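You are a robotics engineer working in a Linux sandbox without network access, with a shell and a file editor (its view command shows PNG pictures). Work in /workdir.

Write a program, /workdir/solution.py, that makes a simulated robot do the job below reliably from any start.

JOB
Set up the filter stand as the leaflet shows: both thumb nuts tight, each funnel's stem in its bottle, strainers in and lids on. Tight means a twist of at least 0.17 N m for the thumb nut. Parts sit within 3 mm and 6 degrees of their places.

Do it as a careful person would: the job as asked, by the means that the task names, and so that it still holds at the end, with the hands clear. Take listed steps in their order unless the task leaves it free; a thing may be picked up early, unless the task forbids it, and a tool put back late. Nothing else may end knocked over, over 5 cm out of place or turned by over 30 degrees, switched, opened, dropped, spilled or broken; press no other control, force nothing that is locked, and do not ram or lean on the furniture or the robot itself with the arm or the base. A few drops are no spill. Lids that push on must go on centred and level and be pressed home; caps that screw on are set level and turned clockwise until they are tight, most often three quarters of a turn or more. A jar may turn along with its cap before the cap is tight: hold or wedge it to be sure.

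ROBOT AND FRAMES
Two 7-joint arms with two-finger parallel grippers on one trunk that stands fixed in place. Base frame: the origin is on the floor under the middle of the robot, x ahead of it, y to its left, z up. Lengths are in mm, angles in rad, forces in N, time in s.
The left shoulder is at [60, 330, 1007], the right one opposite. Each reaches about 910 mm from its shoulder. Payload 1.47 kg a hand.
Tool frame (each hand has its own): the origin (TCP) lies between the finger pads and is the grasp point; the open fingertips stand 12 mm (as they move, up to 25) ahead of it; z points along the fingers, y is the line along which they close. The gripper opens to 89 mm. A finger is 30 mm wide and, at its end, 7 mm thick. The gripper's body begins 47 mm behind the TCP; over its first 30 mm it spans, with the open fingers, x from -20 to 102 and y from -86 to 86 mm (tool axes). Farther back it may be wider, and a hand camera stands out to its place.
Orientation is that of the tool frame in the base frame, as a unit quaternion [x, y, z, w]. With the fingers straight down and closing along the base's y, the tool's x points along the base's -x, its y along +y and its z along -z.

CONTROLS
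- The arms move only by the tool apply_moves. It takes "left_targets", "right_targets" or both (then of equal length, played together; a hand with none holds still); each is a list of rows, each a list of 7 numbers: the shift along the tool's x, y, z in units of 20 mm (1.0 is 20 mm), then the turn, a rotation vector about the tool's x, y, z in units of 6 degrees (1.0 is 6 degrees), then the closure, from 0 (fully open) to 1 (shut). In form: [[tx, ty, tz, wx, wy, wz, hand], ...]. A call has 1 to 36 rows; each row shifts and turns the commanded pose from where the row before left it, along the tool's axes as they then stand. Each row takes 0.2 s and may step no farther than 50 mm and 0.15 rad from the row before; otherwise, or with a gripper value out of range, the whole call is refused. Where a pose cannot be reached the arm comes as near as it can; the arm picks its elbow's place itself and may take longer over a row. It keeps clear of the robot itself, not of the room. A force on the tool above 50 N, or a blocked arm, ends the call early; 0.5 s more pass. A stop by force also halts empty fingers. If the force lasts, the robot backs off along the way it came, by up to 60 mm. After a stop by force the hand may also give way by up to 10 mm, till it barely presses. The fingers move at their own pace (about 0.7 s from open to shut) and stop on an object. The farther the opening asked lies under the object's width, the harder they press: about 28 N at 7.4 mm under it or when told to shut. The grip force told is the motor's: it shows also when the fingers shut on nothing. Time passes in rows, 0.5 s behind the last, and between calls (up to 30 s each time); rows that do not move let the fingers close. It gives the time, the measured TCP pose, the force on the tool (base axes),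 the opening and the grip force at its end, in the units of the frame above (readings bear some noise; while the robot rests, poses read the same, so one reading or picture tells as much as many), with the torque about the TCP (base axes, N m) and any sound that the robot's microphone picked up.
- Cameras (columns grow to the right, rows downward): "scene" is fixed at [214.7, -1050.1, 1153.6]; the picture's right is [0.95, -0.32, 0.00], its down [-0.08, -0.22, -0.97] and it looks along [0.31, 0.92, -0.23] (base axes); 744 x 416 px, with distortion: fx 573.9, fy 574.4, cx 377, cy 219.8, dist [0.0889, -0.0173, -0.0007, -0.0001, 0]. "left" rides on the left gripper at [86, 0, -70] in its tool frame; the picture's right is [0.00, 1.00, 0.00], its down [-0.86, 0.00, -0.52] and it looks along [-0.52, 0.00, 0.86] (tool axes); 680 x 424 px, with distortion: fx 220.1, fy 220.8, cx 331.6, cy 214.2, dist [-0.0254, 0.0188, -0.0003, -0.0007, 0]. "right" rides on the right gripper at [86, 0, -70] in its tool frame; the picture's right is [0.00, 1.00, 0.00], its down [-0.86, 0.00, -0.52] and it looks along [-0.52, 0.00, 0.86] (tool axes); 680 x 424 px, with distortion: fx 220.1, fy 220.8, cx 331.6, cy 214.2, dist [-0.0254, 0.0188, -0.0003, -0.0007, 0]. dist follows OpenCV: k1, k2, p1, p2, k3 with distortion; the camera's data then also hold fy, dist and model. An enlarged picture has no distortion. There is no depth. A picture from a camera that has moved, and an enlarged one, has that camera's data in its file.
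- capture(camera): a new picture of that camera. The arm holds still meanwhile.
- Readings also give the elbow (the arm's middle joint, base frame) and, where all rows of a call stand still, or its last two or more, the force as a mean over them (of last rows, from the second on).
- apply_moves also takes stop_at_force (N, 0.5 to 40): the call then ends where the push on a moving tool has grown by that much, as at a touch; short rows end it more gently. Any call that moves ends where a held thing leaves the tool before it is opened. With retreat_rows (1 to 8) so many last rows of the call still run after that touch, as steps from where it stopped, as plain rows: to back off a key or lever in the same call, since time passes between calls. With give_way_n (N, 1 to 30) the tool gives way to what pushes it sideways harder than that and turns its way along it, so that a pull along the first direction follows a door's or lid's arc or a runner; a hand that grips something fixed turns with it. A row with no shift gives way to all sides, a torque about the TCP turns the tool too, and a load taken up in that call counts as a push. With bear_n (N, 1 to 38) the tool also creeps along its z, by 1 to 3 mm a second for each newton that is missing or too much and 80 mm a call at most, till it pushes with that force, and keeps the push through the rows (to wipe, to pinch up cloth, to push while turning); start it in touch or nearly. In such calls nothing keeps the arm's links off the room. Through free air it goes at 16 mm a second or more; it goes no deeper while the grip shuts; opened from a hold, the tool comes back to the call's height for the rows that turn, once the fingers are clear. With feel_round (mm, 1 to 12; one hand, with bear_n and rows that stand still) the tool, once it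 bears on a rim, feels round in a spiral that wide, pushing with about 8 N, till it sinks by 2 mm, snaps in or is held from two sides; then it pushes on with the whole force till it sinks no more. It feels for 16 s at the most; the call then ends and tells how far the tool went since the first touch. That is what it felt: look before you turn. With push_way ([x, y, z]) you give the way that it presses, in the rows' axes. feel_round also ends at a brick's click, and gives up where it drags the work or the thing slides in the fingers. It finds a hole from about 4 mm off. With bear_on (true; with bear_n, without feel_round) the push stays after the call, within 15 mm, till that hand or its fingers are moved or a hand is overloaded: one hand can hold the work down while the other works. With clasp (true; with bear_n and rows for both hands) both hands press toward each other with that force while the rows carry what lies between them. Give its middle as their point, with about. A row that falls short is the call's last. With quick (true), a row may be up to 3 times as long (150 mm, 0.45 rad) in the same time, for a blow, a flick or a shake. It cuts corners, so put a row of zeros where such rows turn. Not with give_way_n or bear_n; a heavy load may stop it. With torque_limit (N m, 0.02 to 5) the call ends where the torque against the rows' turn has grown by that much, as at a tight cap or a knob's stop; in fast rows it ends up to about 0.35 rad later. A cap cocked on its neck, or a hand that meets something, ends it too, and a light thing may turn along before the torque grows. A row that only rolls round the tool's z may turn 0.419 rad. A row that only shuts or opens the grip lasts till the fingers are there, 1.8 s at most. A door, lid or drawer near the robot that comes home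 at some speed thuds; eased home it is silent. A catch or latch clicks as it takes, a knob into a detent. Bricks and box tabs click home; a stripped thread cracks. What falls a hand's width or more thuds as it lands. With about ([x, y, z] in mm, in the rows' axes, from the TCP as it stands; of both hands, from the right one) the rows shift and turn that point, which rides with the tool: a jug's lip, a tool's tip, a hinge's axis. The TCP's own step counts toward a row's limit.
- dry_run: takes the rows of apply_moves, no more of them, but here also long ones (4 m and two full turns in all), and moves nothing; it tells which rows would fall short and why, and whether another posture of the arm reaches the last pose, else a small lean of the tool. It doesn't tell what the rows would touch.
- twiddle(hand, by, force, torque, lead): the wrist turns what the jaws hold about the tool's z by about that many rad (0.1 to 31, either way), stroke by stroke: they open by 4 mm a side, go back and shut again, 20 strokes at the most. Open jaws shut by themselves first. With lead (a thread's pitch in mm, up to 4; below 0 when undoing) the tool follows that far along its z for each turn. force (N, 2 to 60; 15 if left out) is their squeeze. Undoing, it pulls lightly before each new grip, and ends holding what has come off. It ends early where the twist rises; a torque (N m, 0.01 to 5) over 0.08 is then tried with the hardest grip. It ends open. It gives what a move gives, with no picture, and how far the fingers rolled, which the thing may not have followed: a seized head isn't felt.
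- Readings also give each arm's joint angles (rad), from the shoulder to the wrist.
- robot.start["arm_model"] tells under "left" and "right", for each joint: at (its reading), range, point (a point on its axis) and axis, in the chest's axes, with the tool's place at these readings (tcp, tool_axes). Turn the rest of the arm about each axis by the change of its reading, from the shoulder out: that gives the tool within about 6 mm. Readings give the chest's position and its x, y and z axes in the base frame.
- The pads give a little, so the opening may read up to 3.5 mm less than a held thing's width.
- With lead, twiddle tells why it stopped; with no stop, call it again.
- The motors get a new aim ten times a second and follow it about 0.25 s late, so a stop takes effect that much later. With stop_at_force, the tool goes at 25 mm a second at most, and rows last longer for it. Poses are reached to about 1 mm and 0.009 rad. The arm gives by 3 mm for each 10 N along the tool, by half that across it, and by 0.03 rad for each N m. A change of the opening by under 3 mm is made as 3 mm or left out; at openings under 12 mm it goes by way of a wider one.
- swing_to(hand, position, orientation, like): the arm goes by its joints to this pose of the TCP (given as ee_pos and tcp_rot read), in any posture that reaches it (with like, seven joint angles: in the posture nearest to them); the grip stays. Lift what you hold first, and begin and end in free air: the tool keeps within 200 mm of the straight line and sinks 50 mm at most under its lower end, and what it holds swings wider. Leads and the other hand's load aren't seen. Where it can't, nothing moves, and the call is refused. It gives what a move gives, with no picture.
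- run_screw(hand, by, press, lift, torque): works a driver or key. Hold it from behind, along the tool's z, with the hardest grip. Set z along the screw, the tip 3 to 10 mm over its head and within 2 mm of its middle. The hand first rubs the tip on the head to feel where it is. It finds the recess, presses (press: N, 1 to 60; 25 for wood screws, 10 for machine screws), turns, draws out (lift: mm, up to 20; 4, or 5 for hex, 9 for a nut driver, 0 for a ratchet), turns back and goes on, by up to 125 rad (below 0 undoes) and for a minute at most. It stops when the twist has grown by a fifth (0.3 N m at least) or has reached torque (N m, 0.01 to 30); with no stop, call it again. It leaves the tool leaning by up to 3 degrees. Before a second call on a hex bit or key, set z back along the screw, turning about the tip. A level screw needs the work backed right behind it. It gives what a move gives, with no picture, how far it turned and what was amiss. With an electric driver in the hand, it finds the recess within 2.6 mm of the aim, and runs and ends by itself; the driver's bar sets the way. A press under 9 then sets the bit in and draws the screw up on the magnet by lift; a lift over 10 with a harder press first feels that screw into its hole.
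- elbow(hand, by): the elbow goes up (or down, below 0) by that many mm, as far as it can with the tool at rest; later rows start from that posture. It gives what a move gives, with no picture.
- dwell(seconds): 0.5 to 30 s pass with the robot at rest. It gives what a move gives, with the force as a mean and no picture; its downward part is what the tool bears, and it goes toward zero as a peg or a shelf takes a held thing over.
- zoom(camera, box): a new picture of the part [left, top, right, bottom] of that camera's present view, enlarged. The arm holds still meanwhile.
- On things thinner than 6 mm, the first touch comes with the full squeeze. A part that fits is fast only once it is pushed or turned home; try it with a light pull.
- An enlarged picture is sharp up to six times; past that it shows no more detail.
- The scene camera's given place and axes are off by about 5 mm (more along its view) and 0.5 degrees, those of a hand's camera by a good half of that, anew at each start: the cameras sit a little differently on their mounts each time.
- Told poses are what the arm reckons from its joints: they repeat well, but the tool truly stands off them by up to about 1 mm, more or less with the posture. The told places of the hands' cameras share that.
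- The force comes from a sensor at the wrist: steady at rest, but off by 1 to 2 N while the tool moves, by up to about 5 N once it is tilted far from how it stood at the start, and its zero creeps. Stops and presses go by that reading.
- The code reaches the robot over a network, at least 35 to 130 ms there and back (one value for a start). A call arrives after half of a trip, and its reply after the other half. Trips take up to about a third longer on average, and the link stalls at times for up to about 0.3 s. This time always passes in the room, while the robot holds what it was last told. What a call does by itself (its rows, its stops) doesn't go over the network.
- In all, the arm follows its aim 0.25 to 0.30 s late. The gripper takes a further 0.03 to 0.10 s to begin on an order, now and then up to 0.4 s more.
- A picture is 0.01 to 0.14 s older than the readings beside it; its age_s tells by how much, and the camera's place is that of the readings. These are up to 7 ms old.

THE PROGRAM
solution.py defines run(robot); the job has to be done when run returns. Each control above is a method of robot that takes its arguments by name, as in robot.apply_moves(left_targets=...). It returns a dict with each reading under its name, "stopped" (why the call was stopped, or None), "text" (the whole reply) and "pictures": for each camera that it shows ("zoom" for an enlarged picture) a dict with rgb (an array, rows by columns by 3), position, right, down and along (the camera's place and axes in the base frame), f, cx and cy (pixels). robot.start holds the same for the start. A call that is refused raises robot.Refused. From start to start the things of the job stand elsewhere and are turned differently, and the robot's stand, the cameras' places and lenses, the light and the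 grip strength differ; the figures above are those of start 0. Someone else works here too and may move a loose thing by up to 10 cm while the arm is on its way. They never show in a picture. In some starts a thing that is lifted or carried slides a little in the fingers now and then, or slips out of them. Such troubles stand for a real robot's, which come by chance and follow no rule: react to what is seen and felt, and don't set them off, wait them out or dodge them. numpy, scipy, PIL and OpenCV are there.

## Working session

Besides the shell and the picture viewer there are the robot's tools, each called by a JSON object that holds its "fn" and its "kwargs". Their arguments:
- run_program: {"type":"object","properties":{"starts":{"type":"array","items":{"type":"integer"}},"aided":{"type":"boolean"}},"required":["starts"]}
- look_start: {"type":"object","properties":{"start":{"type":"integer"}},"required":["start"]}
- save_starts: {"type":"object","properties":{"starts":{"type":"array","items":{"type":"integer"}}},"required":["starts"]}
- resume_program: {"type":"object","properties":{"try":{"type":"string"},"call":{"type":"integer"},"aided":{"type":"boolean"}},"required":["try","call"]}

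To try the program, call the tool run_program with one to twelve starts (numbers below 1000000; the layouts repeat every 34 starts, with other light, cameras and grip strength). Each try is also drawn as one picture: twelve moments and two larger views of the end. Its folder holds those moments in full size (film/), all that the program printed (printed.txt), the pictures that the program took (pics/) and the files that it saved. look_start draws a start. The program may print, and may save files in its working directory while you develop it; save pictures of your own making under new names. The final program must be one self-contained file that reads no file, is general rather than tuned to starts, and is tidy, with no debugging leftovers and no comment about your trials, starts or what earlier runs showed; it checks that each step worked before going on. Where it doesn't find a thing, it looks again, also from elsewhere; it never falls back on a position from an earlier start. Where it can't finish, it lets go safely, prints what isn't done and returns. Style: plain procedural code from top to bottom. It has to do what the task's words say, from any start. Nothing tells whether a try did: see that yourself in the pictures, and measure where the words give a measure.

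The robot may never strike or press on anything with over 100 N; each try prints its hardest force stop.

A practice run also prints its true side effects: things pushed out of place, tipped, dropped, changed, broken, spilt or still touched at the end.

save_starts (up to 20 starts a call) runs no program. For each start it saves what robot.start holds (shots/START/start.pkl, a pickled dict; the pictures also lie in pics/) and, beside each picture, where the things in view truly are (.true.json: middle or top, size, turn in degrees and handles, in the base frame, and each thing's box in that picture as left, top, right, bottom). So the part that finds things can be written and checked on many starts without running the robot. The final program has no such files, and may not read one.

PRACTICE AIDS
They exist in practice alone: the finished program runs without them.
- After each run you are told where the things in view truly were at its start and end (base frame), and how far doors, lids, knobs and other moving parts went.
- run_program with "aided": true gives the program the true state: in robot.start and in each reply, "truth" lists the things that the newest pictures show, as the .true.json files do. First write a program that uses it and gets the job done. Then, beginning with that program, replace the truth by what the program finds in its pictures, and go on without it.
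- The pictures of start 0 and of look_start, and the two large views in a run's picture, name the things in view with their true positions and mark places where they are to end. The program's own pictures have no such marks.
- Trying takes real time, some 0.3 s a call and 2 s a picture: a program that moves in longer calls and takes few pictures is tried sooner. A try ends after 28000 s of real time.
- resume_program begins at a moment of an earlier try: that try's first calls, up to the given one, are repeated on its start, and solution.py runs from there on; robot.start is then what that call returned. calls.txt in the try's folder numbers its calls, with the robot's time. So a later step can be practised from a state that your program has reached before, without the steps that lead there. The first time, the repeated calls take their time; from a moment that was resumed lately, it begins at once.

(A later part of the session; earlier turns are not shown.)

{"fn": "run_program", "kwargs": {"starts": [4,9,11,13,14,15]}}

```text
start 4: the program ran to its end; ended at 459 s after 327 calls; force stops 0; side effects: none; picture: runs/018_start4/film.png
truly, at the start (base frame, mm): filter stand base middle [621.0, -33.0, 752.0], turned 85.0 degrees; funnel bridge middle [437.0, -52.0, 755.0], turned -89.0 degrees; square post middle [598.0, -215.0, 831.0], turned -52.0 degrees; catch bottle middle [421.0, -258.0, 786.0], turned -139.0 degrees; plastic funnel middle [629.0, 221.0, 791.0], turned -85.0 degrees; cone strainer middle [522.0, 22.0, 765.0], turned -3.0 degrees; strainer lid middle [375.0, 280.0, 754.0], turned 18.0 degrees; square post middle [635.0, -262.0, 831.0], turned -52.0 degrees; catch bottle middle [504.0, -399.0, 786.0], turned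 -178.0 degrees; plastic funnel middle [351.0, 29.0, 781.0], turned 50.0 degrees; cone strainer middle [660.0, 309.0, 765.0], turned 177.0 degrees; strainer lid middle [411.0, 167.0, 754.0], turned -122.0 degrees; thumb nut middle [561.0, -244.0, 772.0], turned -52.0 degrees; thumb nut middle [598.0, -291.0, 772.0], turned -52.0 degrees; funnel rack middle [592.0, 178.0, 779.0], turned -85.0 degrees; bridge rest middle [400.0, -50.0, 745.0], turned -90.0 degrees
truly, at the end (base frame, mm): filter stand base middle [621.0, -33.0, 752.0], turned 85.0 degrees; funnel bridge middle [621.0, -33.0, 899.0], turned -94.0 degrees; square post middle [628.0, 55.0, 831.0], turned 86.0 degrees; catch bottle middle [625.0, 4.0, 804.0], turned -110.0 degrees; plastic funnel middle [624.0, 3.0, 878.0], turned -150.0 degrees; cone strainer middle [625.0, 3.0, 904.0], turned 8.0 degrees; strainer lid middle [621.0, -69.0, 938.0], turned -17.0 degrees; square post middle [614.0, -121.0, 831.0], turned -4.0 degrees; catch bottle middle [619.0, -68.0, 804.0], turned -122.0 degrees; plastic funnel middle [620.0, -69.0, 878.0], turned 90.0 degrees; cone strainer middle [621.0, -69.0, 904.0], turned 54.0 degrees; strainer lid middle [625.0, 3.0, 938.0], turned -156.0 degrees; thumb nut middle [628.0, 55.0, 919.0], turned 19.0 degrees; thumb nut middle [614.0, -121.0, 919.0], turned 6.0 degrees; citrus feed bottle middle [575.0, -505.0, 795.0], turned -90.0 degrees; tube connector middle [407.0, -491.0, 746.0], turned 180.0 degrees
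@326 The filter stand is set up.

start 9: the program ran to its end; ended at 499 s after 352 calls; force stops 0; side effects: none; picture: runs/018_start9/film.png
truly, at the start (base frame, mm): filter stand base middle [597.0, -3.0, 752.0], turned 111.0 degrees; funnel bridge middle [436.0, 42.0, 755.0], turned -101.0 degrees; square post middle [668.0, -254.0, 831.0], turned -105.0 degrees; catch bottle middle [533.0, -273.0, 786.0], turned -171.0 degrees; plastic funnel middle [772.0, 138.0, 781.0], turned -170.0 degrees; cone strainer middle [437.0, 417.0, 765.0], turned 10.0 degrees; strainer lid middle [487.0, 258.0, 754.0], turned -89.0 degrees; square post middle [653.0, -312.0, 831.0], turned -105.0 degrees; catch bottle middle [448.0, -199.0, 786.0], turned -41.0 degrees; plastic funnel middle [741.0, 419.0, 781.0], turned -171.0 degrees; cone strainer middle [516.0, 399.0, 765.0], turned 172.0 degrees; strainer lid middle [379.0, 265.0, 754.0], turned -13.0 degrees; thumb nut middle [623.0, -241.0, 772.0], turned -105.0 degrees; thumb nut middle [607.0, -299.0, 772.0], turned -105.0 degrees; post block middle [639.0, -277.0, 756.0], turned -105.0 degrees; citrus feed bottle middle [625.0, -455.0, 795.0], turned -90.0 degrees
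truly, at the end (base frame, mm): filter stand base middle [597.0, -3.0, 752.0], turned 111.0 degrees; funnel bridge middle [598.0, -3.0, 899.0], turned -69.0 degrees; square post middle [629.0, -85.0, 831.0], turned -159.0 degrees; catch bottle middle [584.0, 31.0, 804.0], turned -105.0 degrees; plastic funnel middle [612.0, -37.0, 878.0], turned 136.0 degrees; cone strainer middle [587.0, 29.0, 904.0], turned -28.0 degrees; strainer lid middle [613.0, -38.0, 938.0], turned -127.0 degrees; square post middle [565.0, 79.0, 831.0], turned 21.0 degrees; catch bottle middle [611.0, -36.0, 804.0], turned -22.0 degrees; plastic funnel middle [586.0, 30.0, 878.0], turned 91.0 degrees; cone strainer middle [612.0, -38.0, 904.0], turned 163.0 degrees; strainer lid middle [587.0, 28.0, 938.0], turned -7.0 degrees; thumb nut middle [629.0, -85.0, 919.0], turned -51.0 degrees; thumb nut middle [565.0, 79.0, 919.0], turned -36.0 degrees; tube connector middle [420.0, -463.0, 746.0], turned 180.0 degrees; tube connector middle [457.0, -441.0, 746.0], turned 180.0 degrees
@348 The filter stand is set up.

start 11: the program ran to its end; ended at 550 s after 389 calls; force stops 0; side effects: none; picture: runs/018_start11/film.png
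truly, at the start (base frame, mm): filter stand base middle [574.0, -29.0, 752.0], turned -76.0 degrees; funnel bridge middle [434.0, -4.0, 756.0], turned -80.0 degrees; square post middle [683.0, -205.0, 831.0], turned -102.0 degrees; catch bottle middle [552.0, -230.0, 786.0], turned 1.0 degrees; plastic funnel middle [647.0, 284.0, 791.0], turned -88.0 degrees; cone strainer middle [542.0, 426.0, 765.0], turned 1.0 degrees; strainer lid middle [478.0, 331.0, 754.0], turned -169.0 degrees; square post middle [670.0, -264.0, 831.0], turned -102.0 degrees; catch bottle middle [434.0, -212.0, 786.0], turned 64.0 degrees; plastic funnel middle [715.0, 102.0, 781.0], turned -7.0 degrees; cone strainer middle [705.0, -29.0, 765.0], turned 169.0 degrees; strainer lid middle [415.0, 248.0, 754.0], turned 107.0 degrees; thumb nut middle [637.0, -196.0, 772.0], turned -102.0 degrees; thumb nut middle [624.0, -254.0, 772.0], turned -102.0 degrees; funnel rack middle [608.0, 243.0, 779.0], turned -88.0 degrees; bridge rest middle [434.0, -4.0, 745.0], turned -80.0 degrees
truly, at the end (base frame, mm): filter stand base middle [574.0, -29.0, 752.0], turned -76.0 degrees; funnel bridge middle [573.0, -29.0, 899.0], turned -76.0 degrees; square post middle [595.0, -115.0, 831.0], turned -166.0 degrees; catch bottle middle [583.0, -64.0, 804.0], turned 79.0 degrees; plastic funnel middle [565.0, 5.0, 878.0], turned -165.0 degrees; cone strainer middle [542.0, 426.0, 765.0], turned 1.0 degrees; strainer lid middle [478.0, 331.0, 754.0], turned -169.0 degrees; square post middle [552.0, 56.0, 831.0], turned 14.0 degrees; catch bottle middle [565.0, 5.0, 804.0], turned 79.0 degrees; plastic funnel middle [582.0, -65.0, 878.0], turned -23.0 degrees; cone strainer middle [729.0, -30.0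, 755.0], turned -119.0 degrees; strainer lid middle [415.0, 248.0, 754.0], turned 107.0 degrees; thumb nut middle [595.0, -115.0, 919.0], turned -53.0 degrees; thumb nut middle [552.0, 56.0, 919.0], turned -37.0 degrees; tube connector middle [457.0, -441.0, 746.0], turned 180.0 degrees; citrus feed bottle middle [625.0, -455.0, 795.0], turned -90.0 degrees
@52 found bottle [ 484.34 -301.81  740.  ] r[0. 0. 0.]
@291 With a strainer: the strainer is out of the fingers.
@311 found strainer [576.12 197.73 778.  ] r[0. 0. 0.]
@389 search failed strainer [576.12 197.73 778.  ] r[0. 0. 0.]

start 13: the program ran to its end; ended at 496 s after 375 calls; force stops 0; side effects: none; picture: runs/018_start13/film.png
truly, at the start (base frame, mm): filter stand base middle [698.0, -39.0, 752.0], turned -102.0 degrees; funnel bridge middle [470.0, 4.0, 756.0], turned 98.0 degrees; square post middle [701.0, -208.0, 831.0], turned -91.0 degrees; catch bottle middle [460.0, -162.0, 786.0], turned -52.0 degrees; plastic funnel middle [747.0, 394.0, 781.0], turned -45.0 degrees; cone strainer middle [778.0, 217.0, 765.0], turned 90.0 degrees; strainer lid middle [464.0, 346.0, 754.0], turned -148.0 degrees; square post middle [699.0, -268.0, 831.0], turned -91.0 degrees; catch bottle middle [519.0, -334.0, 786.0], turned 180.0 degrees; plastic funnel middle [576.0, -46.0, 781.0], turned -126.0 degrees; cone strainer middle [618.0, 192.0, 803.0], turned -91.0 degrees; strainer lid middle [479.0, 185.0, 754.0], turned 72.0 degrees; thumb nut middle [654.0, -207.0, 772.0], turned -91.0 degrees; thumb nut middle [652.0, -267.0, 772.0], turned -91.0 degrees; bridge rest middle [500.0, 0.0, 745.0], turned -90.0 degrees; post block middle [678.0, -238.0, 756.0], turned -91.0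 degrees
truly, at the end (base frame, mm): filter stand base middle [698.0, -39.0, 752.0], turned -102.0 degrees; funnel bridge middle [698.0, -39.0, 899.0], turned 79.0 degrees; square post middle [716.0, 47.0, 831.0], turned -102.0 degrees; catch bottle middle [705.0, -4.0, 804.0], turned -4.0 degrees; plastic funnel middle [692.0, -73.0, 878.0], turned -176.0 degrees; cone strainer middle [693.0, -73.0, 904.0], turned 34.0 degrees; strainer lid middle [694.0, -73.0, 938.0], turned 171.0 degrees; square post middle [680.0, -125.0, 831.0], turned -12.0 degrees; catch bottle middle [691.0, -74.0, 804.0], turned -102.0 degrees; plastic funnel middle [706.0, -3.0, 878.0], turned -94.0 degrees; cone strainer middle [707.0, -3.0, 904.0], turned -132.0 degrees; strainer lid middle [707.0, -3.0, 938.0], turned 45.0 degrees; thumb nut middle [716.0, 47.0, 919.0], turned -74.0 degrees; thumb nut middle [680.0, -125.0, 919.0], turned -26.0 degrees; tube connector middle [470.0, -463.0, 746.0], turned 180.0 degrees; tube connector middle [507.0, -441.0, 746.0], turned 180.0 degrees
@374 The filter stand is set up.

start 14: the program ran to its end; ended at 509 s after 358 calls; force stops 0; side effects: none; picture: runs/018_start14/film.png
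truly, at the start (base frame, mm): filter stand base middle [569.0, 95.0, 752.0], turned 93.0 degrees; funnel bridge middle [445.0, 95.0, 756.0], turned -75.0 degrees; square post middle [706.0, -116.0, 831.0], turned -90.0 degrees; catch bottle middle [674.0, -39.0, 786.0], turned 18.0 degrees; plastic funnel middle [650.0, 340.0, 791.0], turned -90.0 degrees; cone strainer middle [610.0, 456.0, 765.0], turned -163.0 degrees; strainer lid middle [419.0, 412.0, 754.0], turned 39.0 degrees; square post middle [707.0, -176.0, 831.0], turned -90.0 degrees; catch bottle middle [518.0, -130.0, 786.0], turned 112.0 degrees; plastic funnel middle [374.0, 318.0, 781.0], turned -63.0 degrees; cone strainer middle [570.0, 260.0, 803.0], turned -90.0 degrees; strainer lid middle [481.0, 285.0, 754.0], turned 121.0 degrees; thumb nut middle [659.0, -116.0, 772.0], turned -90.0 degrees; thumb nut middle [660.0, -176.0, 772.0], turned -90.0 degrees; funnel rack middle [610.0, 300.0, 779.0], turned -90.0 degrees; post block middle [684.0, -146.0, 756.0], turned -90.0 degrees
truly, at the end (base frame, mm): filter stand base middle [569.0, 95.0, 752.0], turned 93.0 degrees; funnel bridge middle [570.0, 95.0, 899.0], turned -87.0 degrees; square post middle [573.0, 7.0, 831.0], turned -87.0 degrees; catch bottle middle [571.0, 59.0, 804.0], turned -55.0 degrees; plastic funnel middle [572.0, 58.0, 878.0], turned -162.0 degrees; cone strainer middle [568.0, 130.0, 904.0], turned -146.0 degrees; strainer lid middle [568.0, 130.0, 938.0], turned -18.0 degrees; square post middle [565.0, 183.0, 831.0], turned 3.0 degrees; catch bottle middle [568.0, 130.0, 804.0], turned 100.0 degrees; plastic funnel middle [568.0, 131.0, 878.0], turned 179.0 degrees; cone strainer middle [572.0, 57.0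, 904.0], turned 152.0 degrees; strainer lid middle [572.0, 56.0, 938.0], turned 93.0 degrees; thumb nut middle [573.0, 7.0, 919.0], turned -42.0 degrees; thumb nut middle [565.0, 183.0, 919.0], turned 1.0 degrees; tube connector middle [420.0, -413.0, 746.0], turned 180.0 degrees; tube connector middle [457.0, -391.0, 746.0], turned 180.0 degrees
@357 The filter stand is set up.

start 15: the program ran to its end; ended at 474 s after 334 calls; force stops 0; side effects: none; picture: runs/018_start15/film.png
truly, at the start (base frame, mm): filter stand base middle [614.0, -93.0, 752.0], turned 85.0 degrees; funnel bridge middle [486.0, -27.0, 756.0], turned -102.0 degrees; square post middle [756.0, -282.0, 831.0], turned -102.0 degrees; catch bottle middle [483.0, -295.0, 786.0], turned 18.0 degrees; plastic funnel middle [698.0, 341.0, 781.0], turned 100.0 degrees; cone strainer middle [616.0, 339.0, 765.0], turned -90.0 degrees; strainer lid middle [527.0, 219.0, 754.0], turned -98.0 degrees; square post middle [744.0, -341.0, 831.0], turned -102.0 degrees; catch bottle middle [493.0, -182.0, 786.0], turned 8.0 degrees; plastic funnel middle [724.0, -17.0, 781.0], turned 25.0 degrees; cone strainer middle [620.0, 160.0, 803.0], turned -90.0 degrees; strainer lid middle [435.0, 131.0, 754.0], turned -94.0 degrees; thumb nut middle [710.0, -272.0, 772.0], turned -102.0 degrees; thumb nut middle [698.0, -331.0, 772.0], turned -102.0 degrees; bridge rest middle [486.0, -27.0, 745.0], turned -102.0 degrees; tube connector middle [507.0, -491.0, 746.0], turned 180.0 degrees
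truly, at the end (base frame, mm): filter stand base middle [614.0, -93.0, 752.0], turned 85.0 degrees; funnel bridge middle [614.0, -93.0, 899.0], turned -95.0 degrees; square post middle [622.0, -6.0, 831.0], turned -5.0 degrees; catch bottle middle [612.0, -128.0, 804.0], turned 42.0 degrees; plastic funnel middle [612.0, -129.0, 878.0], turned -35.0 degrees; cone strainer middle [612.0, -129.0, 904.0], turned -65.0 degrees; strainer lid middle [613.0, -129.0, 938.0], turned -87.0 degrees; square post middle [606.0, -181.0, 831.0], turned -95.0 degrees; catch bottle middle [618.0, -57.0, 804.0], turned -43.0 degrees; plastic funnel middle [617.0, -57.0, 878.0], turned 110.0 degrees; cone strainer middle [618.0, -57.0, 904.0], turned -125.0 degrees; strainer lid middle [619.0, -56.0, 938.0], turned -143.0 degrees; thumb nut middle [622.0, -6.0, 919.0], turned -45.0 degrees; thumb nut middle [606.0, -181.0, 919.0], turned -30.0 degrees; tube connector middle [470.0, -513.0, 746.0], turned 180.0 degrees; tube connector middle [507.0, -491.0, 746.0], turned 180.0 degrees
@184 With a funnel: the fingers met something on their way to the funnel.
@333 The filter stand is set up.
```

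```bash
cd /workdir && wc -l src/*.py && ls && cat build.sh
```

```text
   19 src/10_head.py
  181 src/20_shapes.py
  150 src/30_fit.py
  227 src/40_arm.py
  214 src/50_plan.py
   42 src/60_look.py
  169 src/65_find.py
   52 src/70_survey.py
  263 src/80_job.py
   30 src/90_run.py
 1347 total
__pycache__
all.txt
build.sh
cam.py
dbg.py
dev.py
e1.py
e2.py
e3.py
ed.py
exp_lib.py
lib.py
m.py
meas.py
mont.py
pics
runs
sf.py
shots
show.py
solution.py
src
st.sh
start0
t1.py
t10.py
t11.py
t12.py
t13.py
t14.py
t15.py
t16.py
t2.py
t3.py
t4.py
t5.py
t6.py
t7.py
t8.py
t9.py
tags.py
tr.py
v
x1.py
xq.py
#!/bin/bash
# build.sh            -> final ; build.sh dev [extra.py] -> with dev wrapper
cd /workdir
if [ -z "$1" ]; then cat src/[1-9]*.py > solution.py; else cat src/[1-9]*.py dev.py $2 > solution.py; fi
python3 -m py_compile solution.py && wc -l solution.py
```

```bash
cd /workdir && cat src/10_head.py src/20_shapes.py src/30_fit.py
```

```text
"""Sets up the filter stand in the leaflet's order: bottles, posts, bridge, nuts, funnels, strainers, lids.

Lengths are in mm, angles in rad. A pose is a 4 x 4 matrix; a part's own frame has its origin
under the middle of its foot and z up.
"""
import functools
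import itertools
from types import SimpleNamespace

import cv2
import numpy as np
from scipy import ndimage, optimize
from scipy.spatial.transform import Rotation

DEG = np.pi / 180
UP = np.array([0.0, 0.0, 1.0])
HANDS = ("left", "right")
TABLE = 740.0


# ---------------------------------------------------------------- poses

def frame(position=(0, 0, 0), turn=(0, 0, 0)):
    pose = np.eye(4)
    pose[:3, :3] = Rotation.from_rotvec(np.array(turn, float)).as_matrix()
    pose[:3, 3] = position
    return pose


def upright(x, y, z, yaw=0.0):
    return frame((x, y, z), (0, 0, yaw))


def inverse(pose):
    return np.linalg.inv(pose)


def carry(pose, points):
    return np.asarray(points, float) @ pose[:3, :3].T + pose[:3, 3]


def shifted(pose, shift):
    return frame(shift) @ pose


def turned(pose, turn, point):
    return frame(point, turn) @ frame(-np.asarray(point, float)) @ pose


def turn_of(pose):
    return Rotation.from_matrix(pose[:3, :3]).as_rotvec()


def yaw_of(pose):
    return np.arctan2(pose[1, 0], pose[0, 0])


def lean_of(pose):
    return np.arccos(np.clip(pose[2, 2], -1, 1))


def wrap(angle, period=2 * np.pi):
    return (angle + period / 2) % period - period / 2


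def norm(vectors):
    return np.linalg.norm(vectors, axis=-1)


# ---------------------------------------------------------------- shapes of the parts

def lathe(levels, x=0.0, y=0.0, solid=True):
    """A round body or hole; levels are (z, radius)."""
    z, radius = np.array(levels, float).T
    return SimpleNamespace(round=True, z=z, a=radius, b=radius, at=np.array([x, y, 0.0]), solid=solid)


def prism(levels, x=0.0, y=0.0, solid=True):
    """A four-sided body or hole; levels are (z, half length, half width)."""
    z, a, b = np.array(levels, float).T
    return SimpleNamespace(round=False, z=z, a=a, b=b, at=np.array([x, y, 0.0]), solid=solid)


POST_X, BOTTLE_X = 88.0, 36.0
SHAPES = {
    "base": [prism([(0, 108, 48), (24, 108, 48)])]
    + [lathe([(18, 24.6), (23, 24.6), (24, 25.6)], s * BOTTLE_X, solid=False) for s in (-1, 1)]
    + [prism([(6, 7.2, 7.2), (23, 7.2, 7.2), (24, 8.2, 8.2)], s * POST_X, solid=False) for s in (-1, 1)],
    "bridge": [prism([(0, 106, 29), (12, 106, 29)])]
    + [lathe([(0, 23.2), (11, 23.2), (12, 24.2)], s * BOTTLE_X, solid=False) for s in (-1, 1)]
    + [lathe([(0, 4.7), (11, 4.7), (12, 5.7)], s * POST_X, solid=False) for s in (-1, 1)],
    "bottle": [lathe([(0, 24), (64, 24), (78, 11.3), (92, 11.3)]), lathe([(78, 9.3), (92, 9.3)], solid=False)],
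    "post": [prism([(0, 6.95, 6.95), (146.5, 6.95, 6.95)]), lathe([(146.5, 3.85), (169, 3.85), (170, 2.9)])],
    "nut": [lathe([(0, 12.2), (13, 12.2)]), lathe([(0, 4.2), (13, 4.2)], solid=False)],
    "funnel": [lathe([(0, 3.5), (34, 3.7), (64, 22.7), (68.3, 22.7)]), lathe([(68.3, 27), (82, 27)]),
               lathe([(34, 2.6), (69.5, 21.3), (69.6, 24.4), (81, 24.4), (82, 25.3)], solid=False)],
    "strainer": [lathe([(0, 2), (32, 20.5)]), lathe([(32, 24), (40.3, 24)]), lathe([(40.3, 27), (51, 27)]),
                 lathe([(1, 1.6), (33.2, 19.4), (33.4, 22), (51, 23.3)], solid=False)],
    "lid": [lathe([(0, 22), (6, 22)]), lathe([(6, 27), (9.5, 27), (12, 7), (26.6, 7)])],
    "block": [prism([(0, 55, 45), (26, 55, 45)])],
    "rack": [prism([(0, 78, 78), (78, 78, 78)])]
    + [lathe([(72, 23.5), (78, 23.5)], 40 * s, 40 * t, solid=False) for s in (-1, 1) for t in (-1, 1)],
}

# The edges of one fully open finger that stand out against the table, in the tool frame.
FINGER_EDGES = np.array([[(-10, 44.4, 10.15), (10, 44.4, 10.15)], [(-14.5, 44.4, -8), (-14.5, 44.4, 7)],
                         [(14.1, 47.4, 11.13), (14.1, 50.4, 11.13)], [(16, 51.3, 0), (16, 51.3, 9)]])


def height_of(kind):
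    return max(body.z[-1] for body in SHAPES[kind])


def depth_in(body, points):
    """About how deep the points lie in a body; below zero outside of it."""
    x, y, z = np.moveaxis(points - body.at, -1, 0)
    a, b = np.interp(z, body.z, body.a), np.interp(z, body.z, body.b)
    side = a - np.hypot(x, y) if body.round else np.minimum(a - abs(x), b - abs(y))
    beyond = 0 if body.solid else 1.0
    return np.minimum(side, np.minimum(z - body.z[0], body.z[-1] - z) + beyond)


def hidden(kind, points, eye):
    """Which points (in a part's frame) that part hides from the eye."""
    way = eye - points
    way /= norm(way)[:, None]
    samples = points[:, None] + way[:, None] * (0.6 * 1.13 ** np.arange(48))[:, None]
    inside = np.zeros(samples.shape[:2], bool)
    for body in SHAPES[kind]:
        if body.solid:
            inside |= depth_in(body, samples) > 0.12
        else:
            inside &= depth_in(body, samples) < -0.12
    return inside.any(axis=1)


def outline(kind, eye, spacing):
    """Points and directions of the edges that a part shows to an eye given in its frame."""
    points, ways = [], []

    def line(p, q):
        count = max(1, int(norm(q - p) / spacing))
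        if norm(q - p) > 2:
            points.append(p + np.outer((np.arange(count) + 0.5) / count, q - p))
            ways.append(np.tile((q - p) / norm(q - p), (count, 1)))

    if kind == "fingers":
        for ends in np.vstack([FINGER_EDGES, FINGER_EDGES * (1, -1, 1)]):
            line(*ends)
        return np.vstack(points), np.vstack(ways)
    for body in SHAPES[kind]:
        if body.round:
            offset = eye - body.at
            for z, radius in zip(body.z, body.a):
                angle = np.linspace(0, 2 * np.pi, max(10, int(2 * np.pi * radius / spacing)), endpoint=False)
                points.append(body.at + np.c_[radius * np.cos(angle), radius * np.sin(angle), z + 0 * angle])
                ways.append(np.c_[-np.sin(angle), np.cos(angle), 0 * angle])
            for i in range(len(body.z) - 1 if body.solid else 0):
                slope = (body.a[i + 1] - body.a[i]) / (body.z[i + 1] - body.z[i])
                cosine = (body.a[i] + slope * (offset[2] - body.z[i])) / (norm(offset[:2]) + 1e-6)
                for sign in (-1, 1) if abs(cosine) < 1 else ():
                    angle = np.arctan2(offset[1], offset[0]) + sign * np.arccos(cosine)
                    line(*[body.at + (body.a[j] * np.cos(angle), body.a[j] * np.sin(angle), body.z[j])
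                           for j in (i, i + 1)])
        else:
            corners = [[body.at + (s * a, t * b, z) for s, t in ((1, 1), (-1, 1), (-1, -1), (1, -1))]
                       for z, a, b in zip(body.z, body.a, body.b)]
            for i, k in itertools.product(range(len(corners)), range(4)):
                line(corners[i][k - 1], corners[i][k])
                if i:
                    line(corners[i - 1][k], corners[i][k])
    points, ways = np.vstack(points), np.vstack(ways)
    seen = ~hidden(kind, points, eye)
    return points[seen], ways[seen]


def tip_reach(width):
    """How far the fingertips stand ahead of the TCP at this opening."""
    return np.sqrt(55.0 ** 2 - (width / 2 - 9.0) ** 2) - 30.0


def hand_boxes(width):
    """The gripper as boxes (low corner, high corner) in the tool frame."""
    tip, half = tip_reach(width), width / 2
    boxes = [((-38, -62, -200), (38, 62, -62)), ((60, -24, -105), (104, 24, -55))]
    for sign in (-1, 1):
        for x, inner, outer, back, front in ((15, 0, 8, 22, 0), (15, 0, 13, 42, 22), (14, 2, 28, 62, 40),
                                             (16, -half + 10, 40, 95, 58)):
            y = sorted((sign * (half + inner), sign * (half + outer)))
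            boxes.append(((-x, y[0], tip - back), (x, y[1], tip - front)))
    return np.array(boxes, float)


def behind_boxes(boxes, points, eye):
    way = (points - eye)[:, None]
    way = np.where(abs(way) < 1e-9, 1e-9, way)
    low, high = (boxes[:, 0] - eye) / way, (boxes[:, 1] - eye) / way
    enter, leave = np.minimum(low, high).max(axis=2), np.maximum(low, high).min(axis=2)
    return ((enter < leave) & (enter < 1) & (leave > 0)).any(axis=1)


# ---------------------------------------------------------------- fitting shapes to pictures

def project(view, points):
    """Pixels and depths of points of the room."""
    local = carry(inverse(view.pose), points)
    depth = local[..., 2]
    x, y = np.moveaxis(local[..., :2] / np.maximum(depth, 1.0)[..., None], -1, 0)
    k1, k2, p1, p2, k3 = view.dist
    r2 = np.minimum(x * x + y * y, 4.0)
    gain = 1 + r2 * (k1 + r2 * (k2 + r2 * k3))
    u = x * gain + 2 * p1 * x * y + p2 * (r2 + 2 * x * x)
    v = y * gain + p1 * (r2 + 2 * y * y) + 2 * p2 * x * y
    pixels = np.stack([view.fx * u + view.cx, view.fy * v + view.cy], axis=-1)
    return np.where(depth[..., None] > 10, pixels, -1e4), depth


def sample(image, pixels):
    return cv2.remap(image, pixels.astype(np.float32), None, cv2.INTER_LINEAR)


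def make_view(picture, correction, tool=None, width=0.0):
    told = np.eye(4)
    told[:3] = np.c_[picture["right"], picture["down"], picture["along"], picture["position"]]
    told[:3, :3] = Rotation.from_matrix(told[:3, :3]).as_matrix()
    return SimpleNamespace(told=told, pose=told @ correction, tool=tool, width=width, rgb=picture["rgb"],
                           fx=picture["f"], fy=picture.get("fy", picture["f"]), cx=picture["cx"], cy=picture["cy"],
                           dist=picture.get("dist", (0, 0, 0, 0, 0)), tint=None)


def slopes_of(view):
    """The picture's colour slopes along its columns and rows, and the slope that mere grain gives."""
    smooth = cv2.GaussianBlur(view.rgb.astype(np.float32), (0, 0), 1.0)
    light = cv2.blur(smooth.mean(axis=2), (31, 31))[..., None] + 40
    du, dv = (cv2.Scharr(smooth, cv2.CV_32F, i, 1 - i) / (32 * light) for i in (1, 0))
    return du, dv, max(0.004, 3 * np.percentile(norm(du[::3, ::3]), 40))


def in_sight(view, points, others=()):
    """Which points the picture shows, neither behind the gripper nor behind one of the other parts."""
    pixels, _ = project(view, points)
    size = np.array(view.rgb.shape[1::-1])
    seen = ((pixels > 3) & (pixels < size - 4)).all(axis=1)
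    eye = view.pose[:3, 3]
    if view.tool is not None:
        local = inverse(view.tool)
        seen &= ~behind_boxes(np.delete(hand_boxes(view.width), 1, axis=0), carry(local, points), carry(local, eye))
    for other in others:
        local = inverse(other.pose)
        if seen.any():
            seen[seen] = ~hidden(other.kind, carry(local, points[seen]), carry(local, eye))
    return seen


def find_edges(view, slopes, kind, pose, reach, others, spacing):
    """For each visible point of a part's outline: the picture's edges within reach across it.

    Gives the points, the direction in the room in which each is measured, the edges' offsets (mm),
    their weights and the size of a pixel there; None if the part is out of sight.
    """
    points, ways = outline(kind, carry(inverse(pose), view.pose[:3, 3]), spacing)
    points, ways = carry(pose, points), ways @ pose[:3, :3].T
    across = np.cross(ways, points - view.pose[:3, 3])
    seen = in_sight(view, points, others) & (norm(across) > 0.15 * norm(points - view.pose[:3, 3]))
    if seen.sum() < 8:
        return None
    points, ways, across = points[seen], ways[seen], across[seen] / norm(across[seen])[:, None]
    pixels, _ = project(view, points)
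    along = project(view, points + 0.1 * ways)[0] - pixels
    along /= norm(along)[:, None]
    normal = along[:, ::-1] * (1, -1)
    scale = ((project(view, points + 0.1 * across)[0] - pixels) * normal).sum(axis=1) * 10
    normal, scale = normal * np.sign(scale)[:, None], abs(scale)
    count = int(min(120, reach * np.median(scale))) + 4
    steps = np.arange(-count, count + 1)
    du, dv, grain = slopes
    line = pixels[:, None] + steps[:, None] * normal[:, None]
    gu, gv = [sum(sample(d, line + t * along[:, None]) for t in (-1.5, 0, 1.5)) / 3 for d in (du, dv)]
    strength = norm(gu * normal[:, None, :1] + gv * normal[:, None, 1:])
    askew = norm(gu * along[:, None, :1] + gv * along[:, None, 1:])
    before, here, after = strength[:, :-2], strength[:, 1:-1], strength[:, 2:]
    weight = here ** 2 / (here ** 2 + grain ** 2 + 6 * askew[:, 1:-1] ** 2) * (0.6 + 0.4 * here / (here + 6 * grain))
    weight *= (here > before) & (here >= after)
    offset = steps[1:-1] + 0.5 * (before - after) / np.minimum(before - 2 * here + after, -1e-9)
    best = np.argsort(-weight, axis=1)[:, :int(5 + reach)]
    weight, offset = np.take_along_axis(weight, best, 1), np.take_along_axis(offset, best, 1)
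    return points, across, np.where(weight > 0, offset, 0) / scale[:, None], weight, 1 / scale


def agreement(moves, offset, weight, width):
    """How well each outline point, moved across by so much, lies on an edge of the picture."""
    return weight * np.exp(-0.5 * ((offset - moves[..., None]) / width[:, None]) ** 2)


def fit(kind, pose, views, freedom, others=(), pivot=None, spacing=2.0):
    """The pose near the given one at which a part's outline lies best on the pictures' edges.

    freedom has a row (shift, turn) for each way in which the part may be off, as long as it may be off.
    Gives the pose, the share of the visible outline that lies on edges, and that outline's length.
    """
    freedom = np.array(freedom, float)
    pivot = carry(pose, (0, 0, height_of(kind))) if pivot is None else pivot
    random, pictures = np.random.default_rng(0), [(view, slopes_of(view)) for view in views]
    start, total, score, length = pose, np.zeros(len(freedom)), 0.0, 0.0
    size = np.mean(norm(carry(pose, outline(kind, np.array([90.0, 0, 400]), 6)[0]) - pivot))
    reach = (norm(freedom[:, :3]) + 1.3 * size * norm(freedom[:, 3:])).max() * 1.3
    for stage, widths in enumerate(((1.0, 0.7), (0.6, 0.4), (0.3, 0.25, 0.2))):
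        found = [find_edges(*picture, kind, pose, (reach, 3.0, 1.5)[stage], others, spacing * (1.5, 1, 1)[stage])
                 for picture in pictures]
        found = [edges for edges in found if edges is not None]
        if not found:
            return start, 0.0, 0.0
        columns = min(edges[2].shape[1] for edges in found)
        points, across, pixel = (np.concatenate([edges[i] for edges in found]) for i in (0, 1, 4))
        offset, weight = (np.vstack([edges[i][:, :columns] for edges in found]) for i in (2, 3))
        centre = pivot + total @ freedom[:, :3]
        effect = np.c_[across, np.cross(points - centre, across)] @ freedom.T
        trials = np.zeros((1, len(freedom)))
        if stage == 0:
            trials = np.vstack([trials, random.uniform(-1, 1, (400 * len(freedom), len(freedom)))])
            trials[1::2] *= 0.5
            blur = np.hypot(max(0.8, reach / 10), 0.6 * pixel)
            grid = np.linspace(-reach * 1.5, reach * 1.5, 121)
            table = agreement(np.tile(grid[:, None], (1, len(points))), offset, weight, blur).max(axis=2)
            index = np.clip(np.rint((trials @ effect.T - grid[0]) / (grid[1] - grid[0])), 0, 120).astype(int)
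            trials = trials[np.argsort(-table[index, np.arange(len(points))].sum(axis=1))[:10]]
        elif stage == 1:
            nudge = 1.0 / np.maximum(abs(effect).mean(axis=0) * 1.5, 1.0)
            trials = np.vstack([trials, np.diag(nudge), -np.diag(nudge)])
        for width in np.repeat(widths, 3):
            blur = np.hypot(width, 0.5 * pixel)
            match = agreement(trials @ effect.T, offset, weight, blur)
            pull = match / (match.sum(axis=2, keepdims=True) + 0.1) * weight / blur[:, None] ** 2
            stiffness = np.einsum("ni,tn,nj->tij", effect, pull.sum(axis=2), effect, optimize=True)
            force = (pull * offset).sum(axis=2) @ effect - 4 * total
            trials = np.linalg.solve(stiffness + 4 * np.eye(len(freedom)), force[..., None])[..., 0]
        scores = agreement(trials @ effect.T, offset, weight, blur).max(axis=2).mean(axis=1)
        step = trials[scores.argmax()] @ freedom
        total = total + trials[scores.argmax()]
        pose = shifted(turned(pose, step[3:], centre), step[:3])
        score, length = scores.max(), len(points) * spacing
    return pose, score, length


def free(x=0.0, y=0.0, z=0.0, roll=0.0, pitch=0.0, yaw=0.0, axes=np.eye(4)):
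    """Rows of freedom for fit: shifts (mm) along and turns (degrees) about the axes of a pose."""
    rows = np.diag([x, y, z, roll * DEG, pitch * DEG, yaw * DEG])
    rows = rows[rows.any(axis=1)]
    return np.c_[rows[:, :3] @ axes[:3, :3].T, rows[:, 3:] @ axes[:3, :3].T]
```

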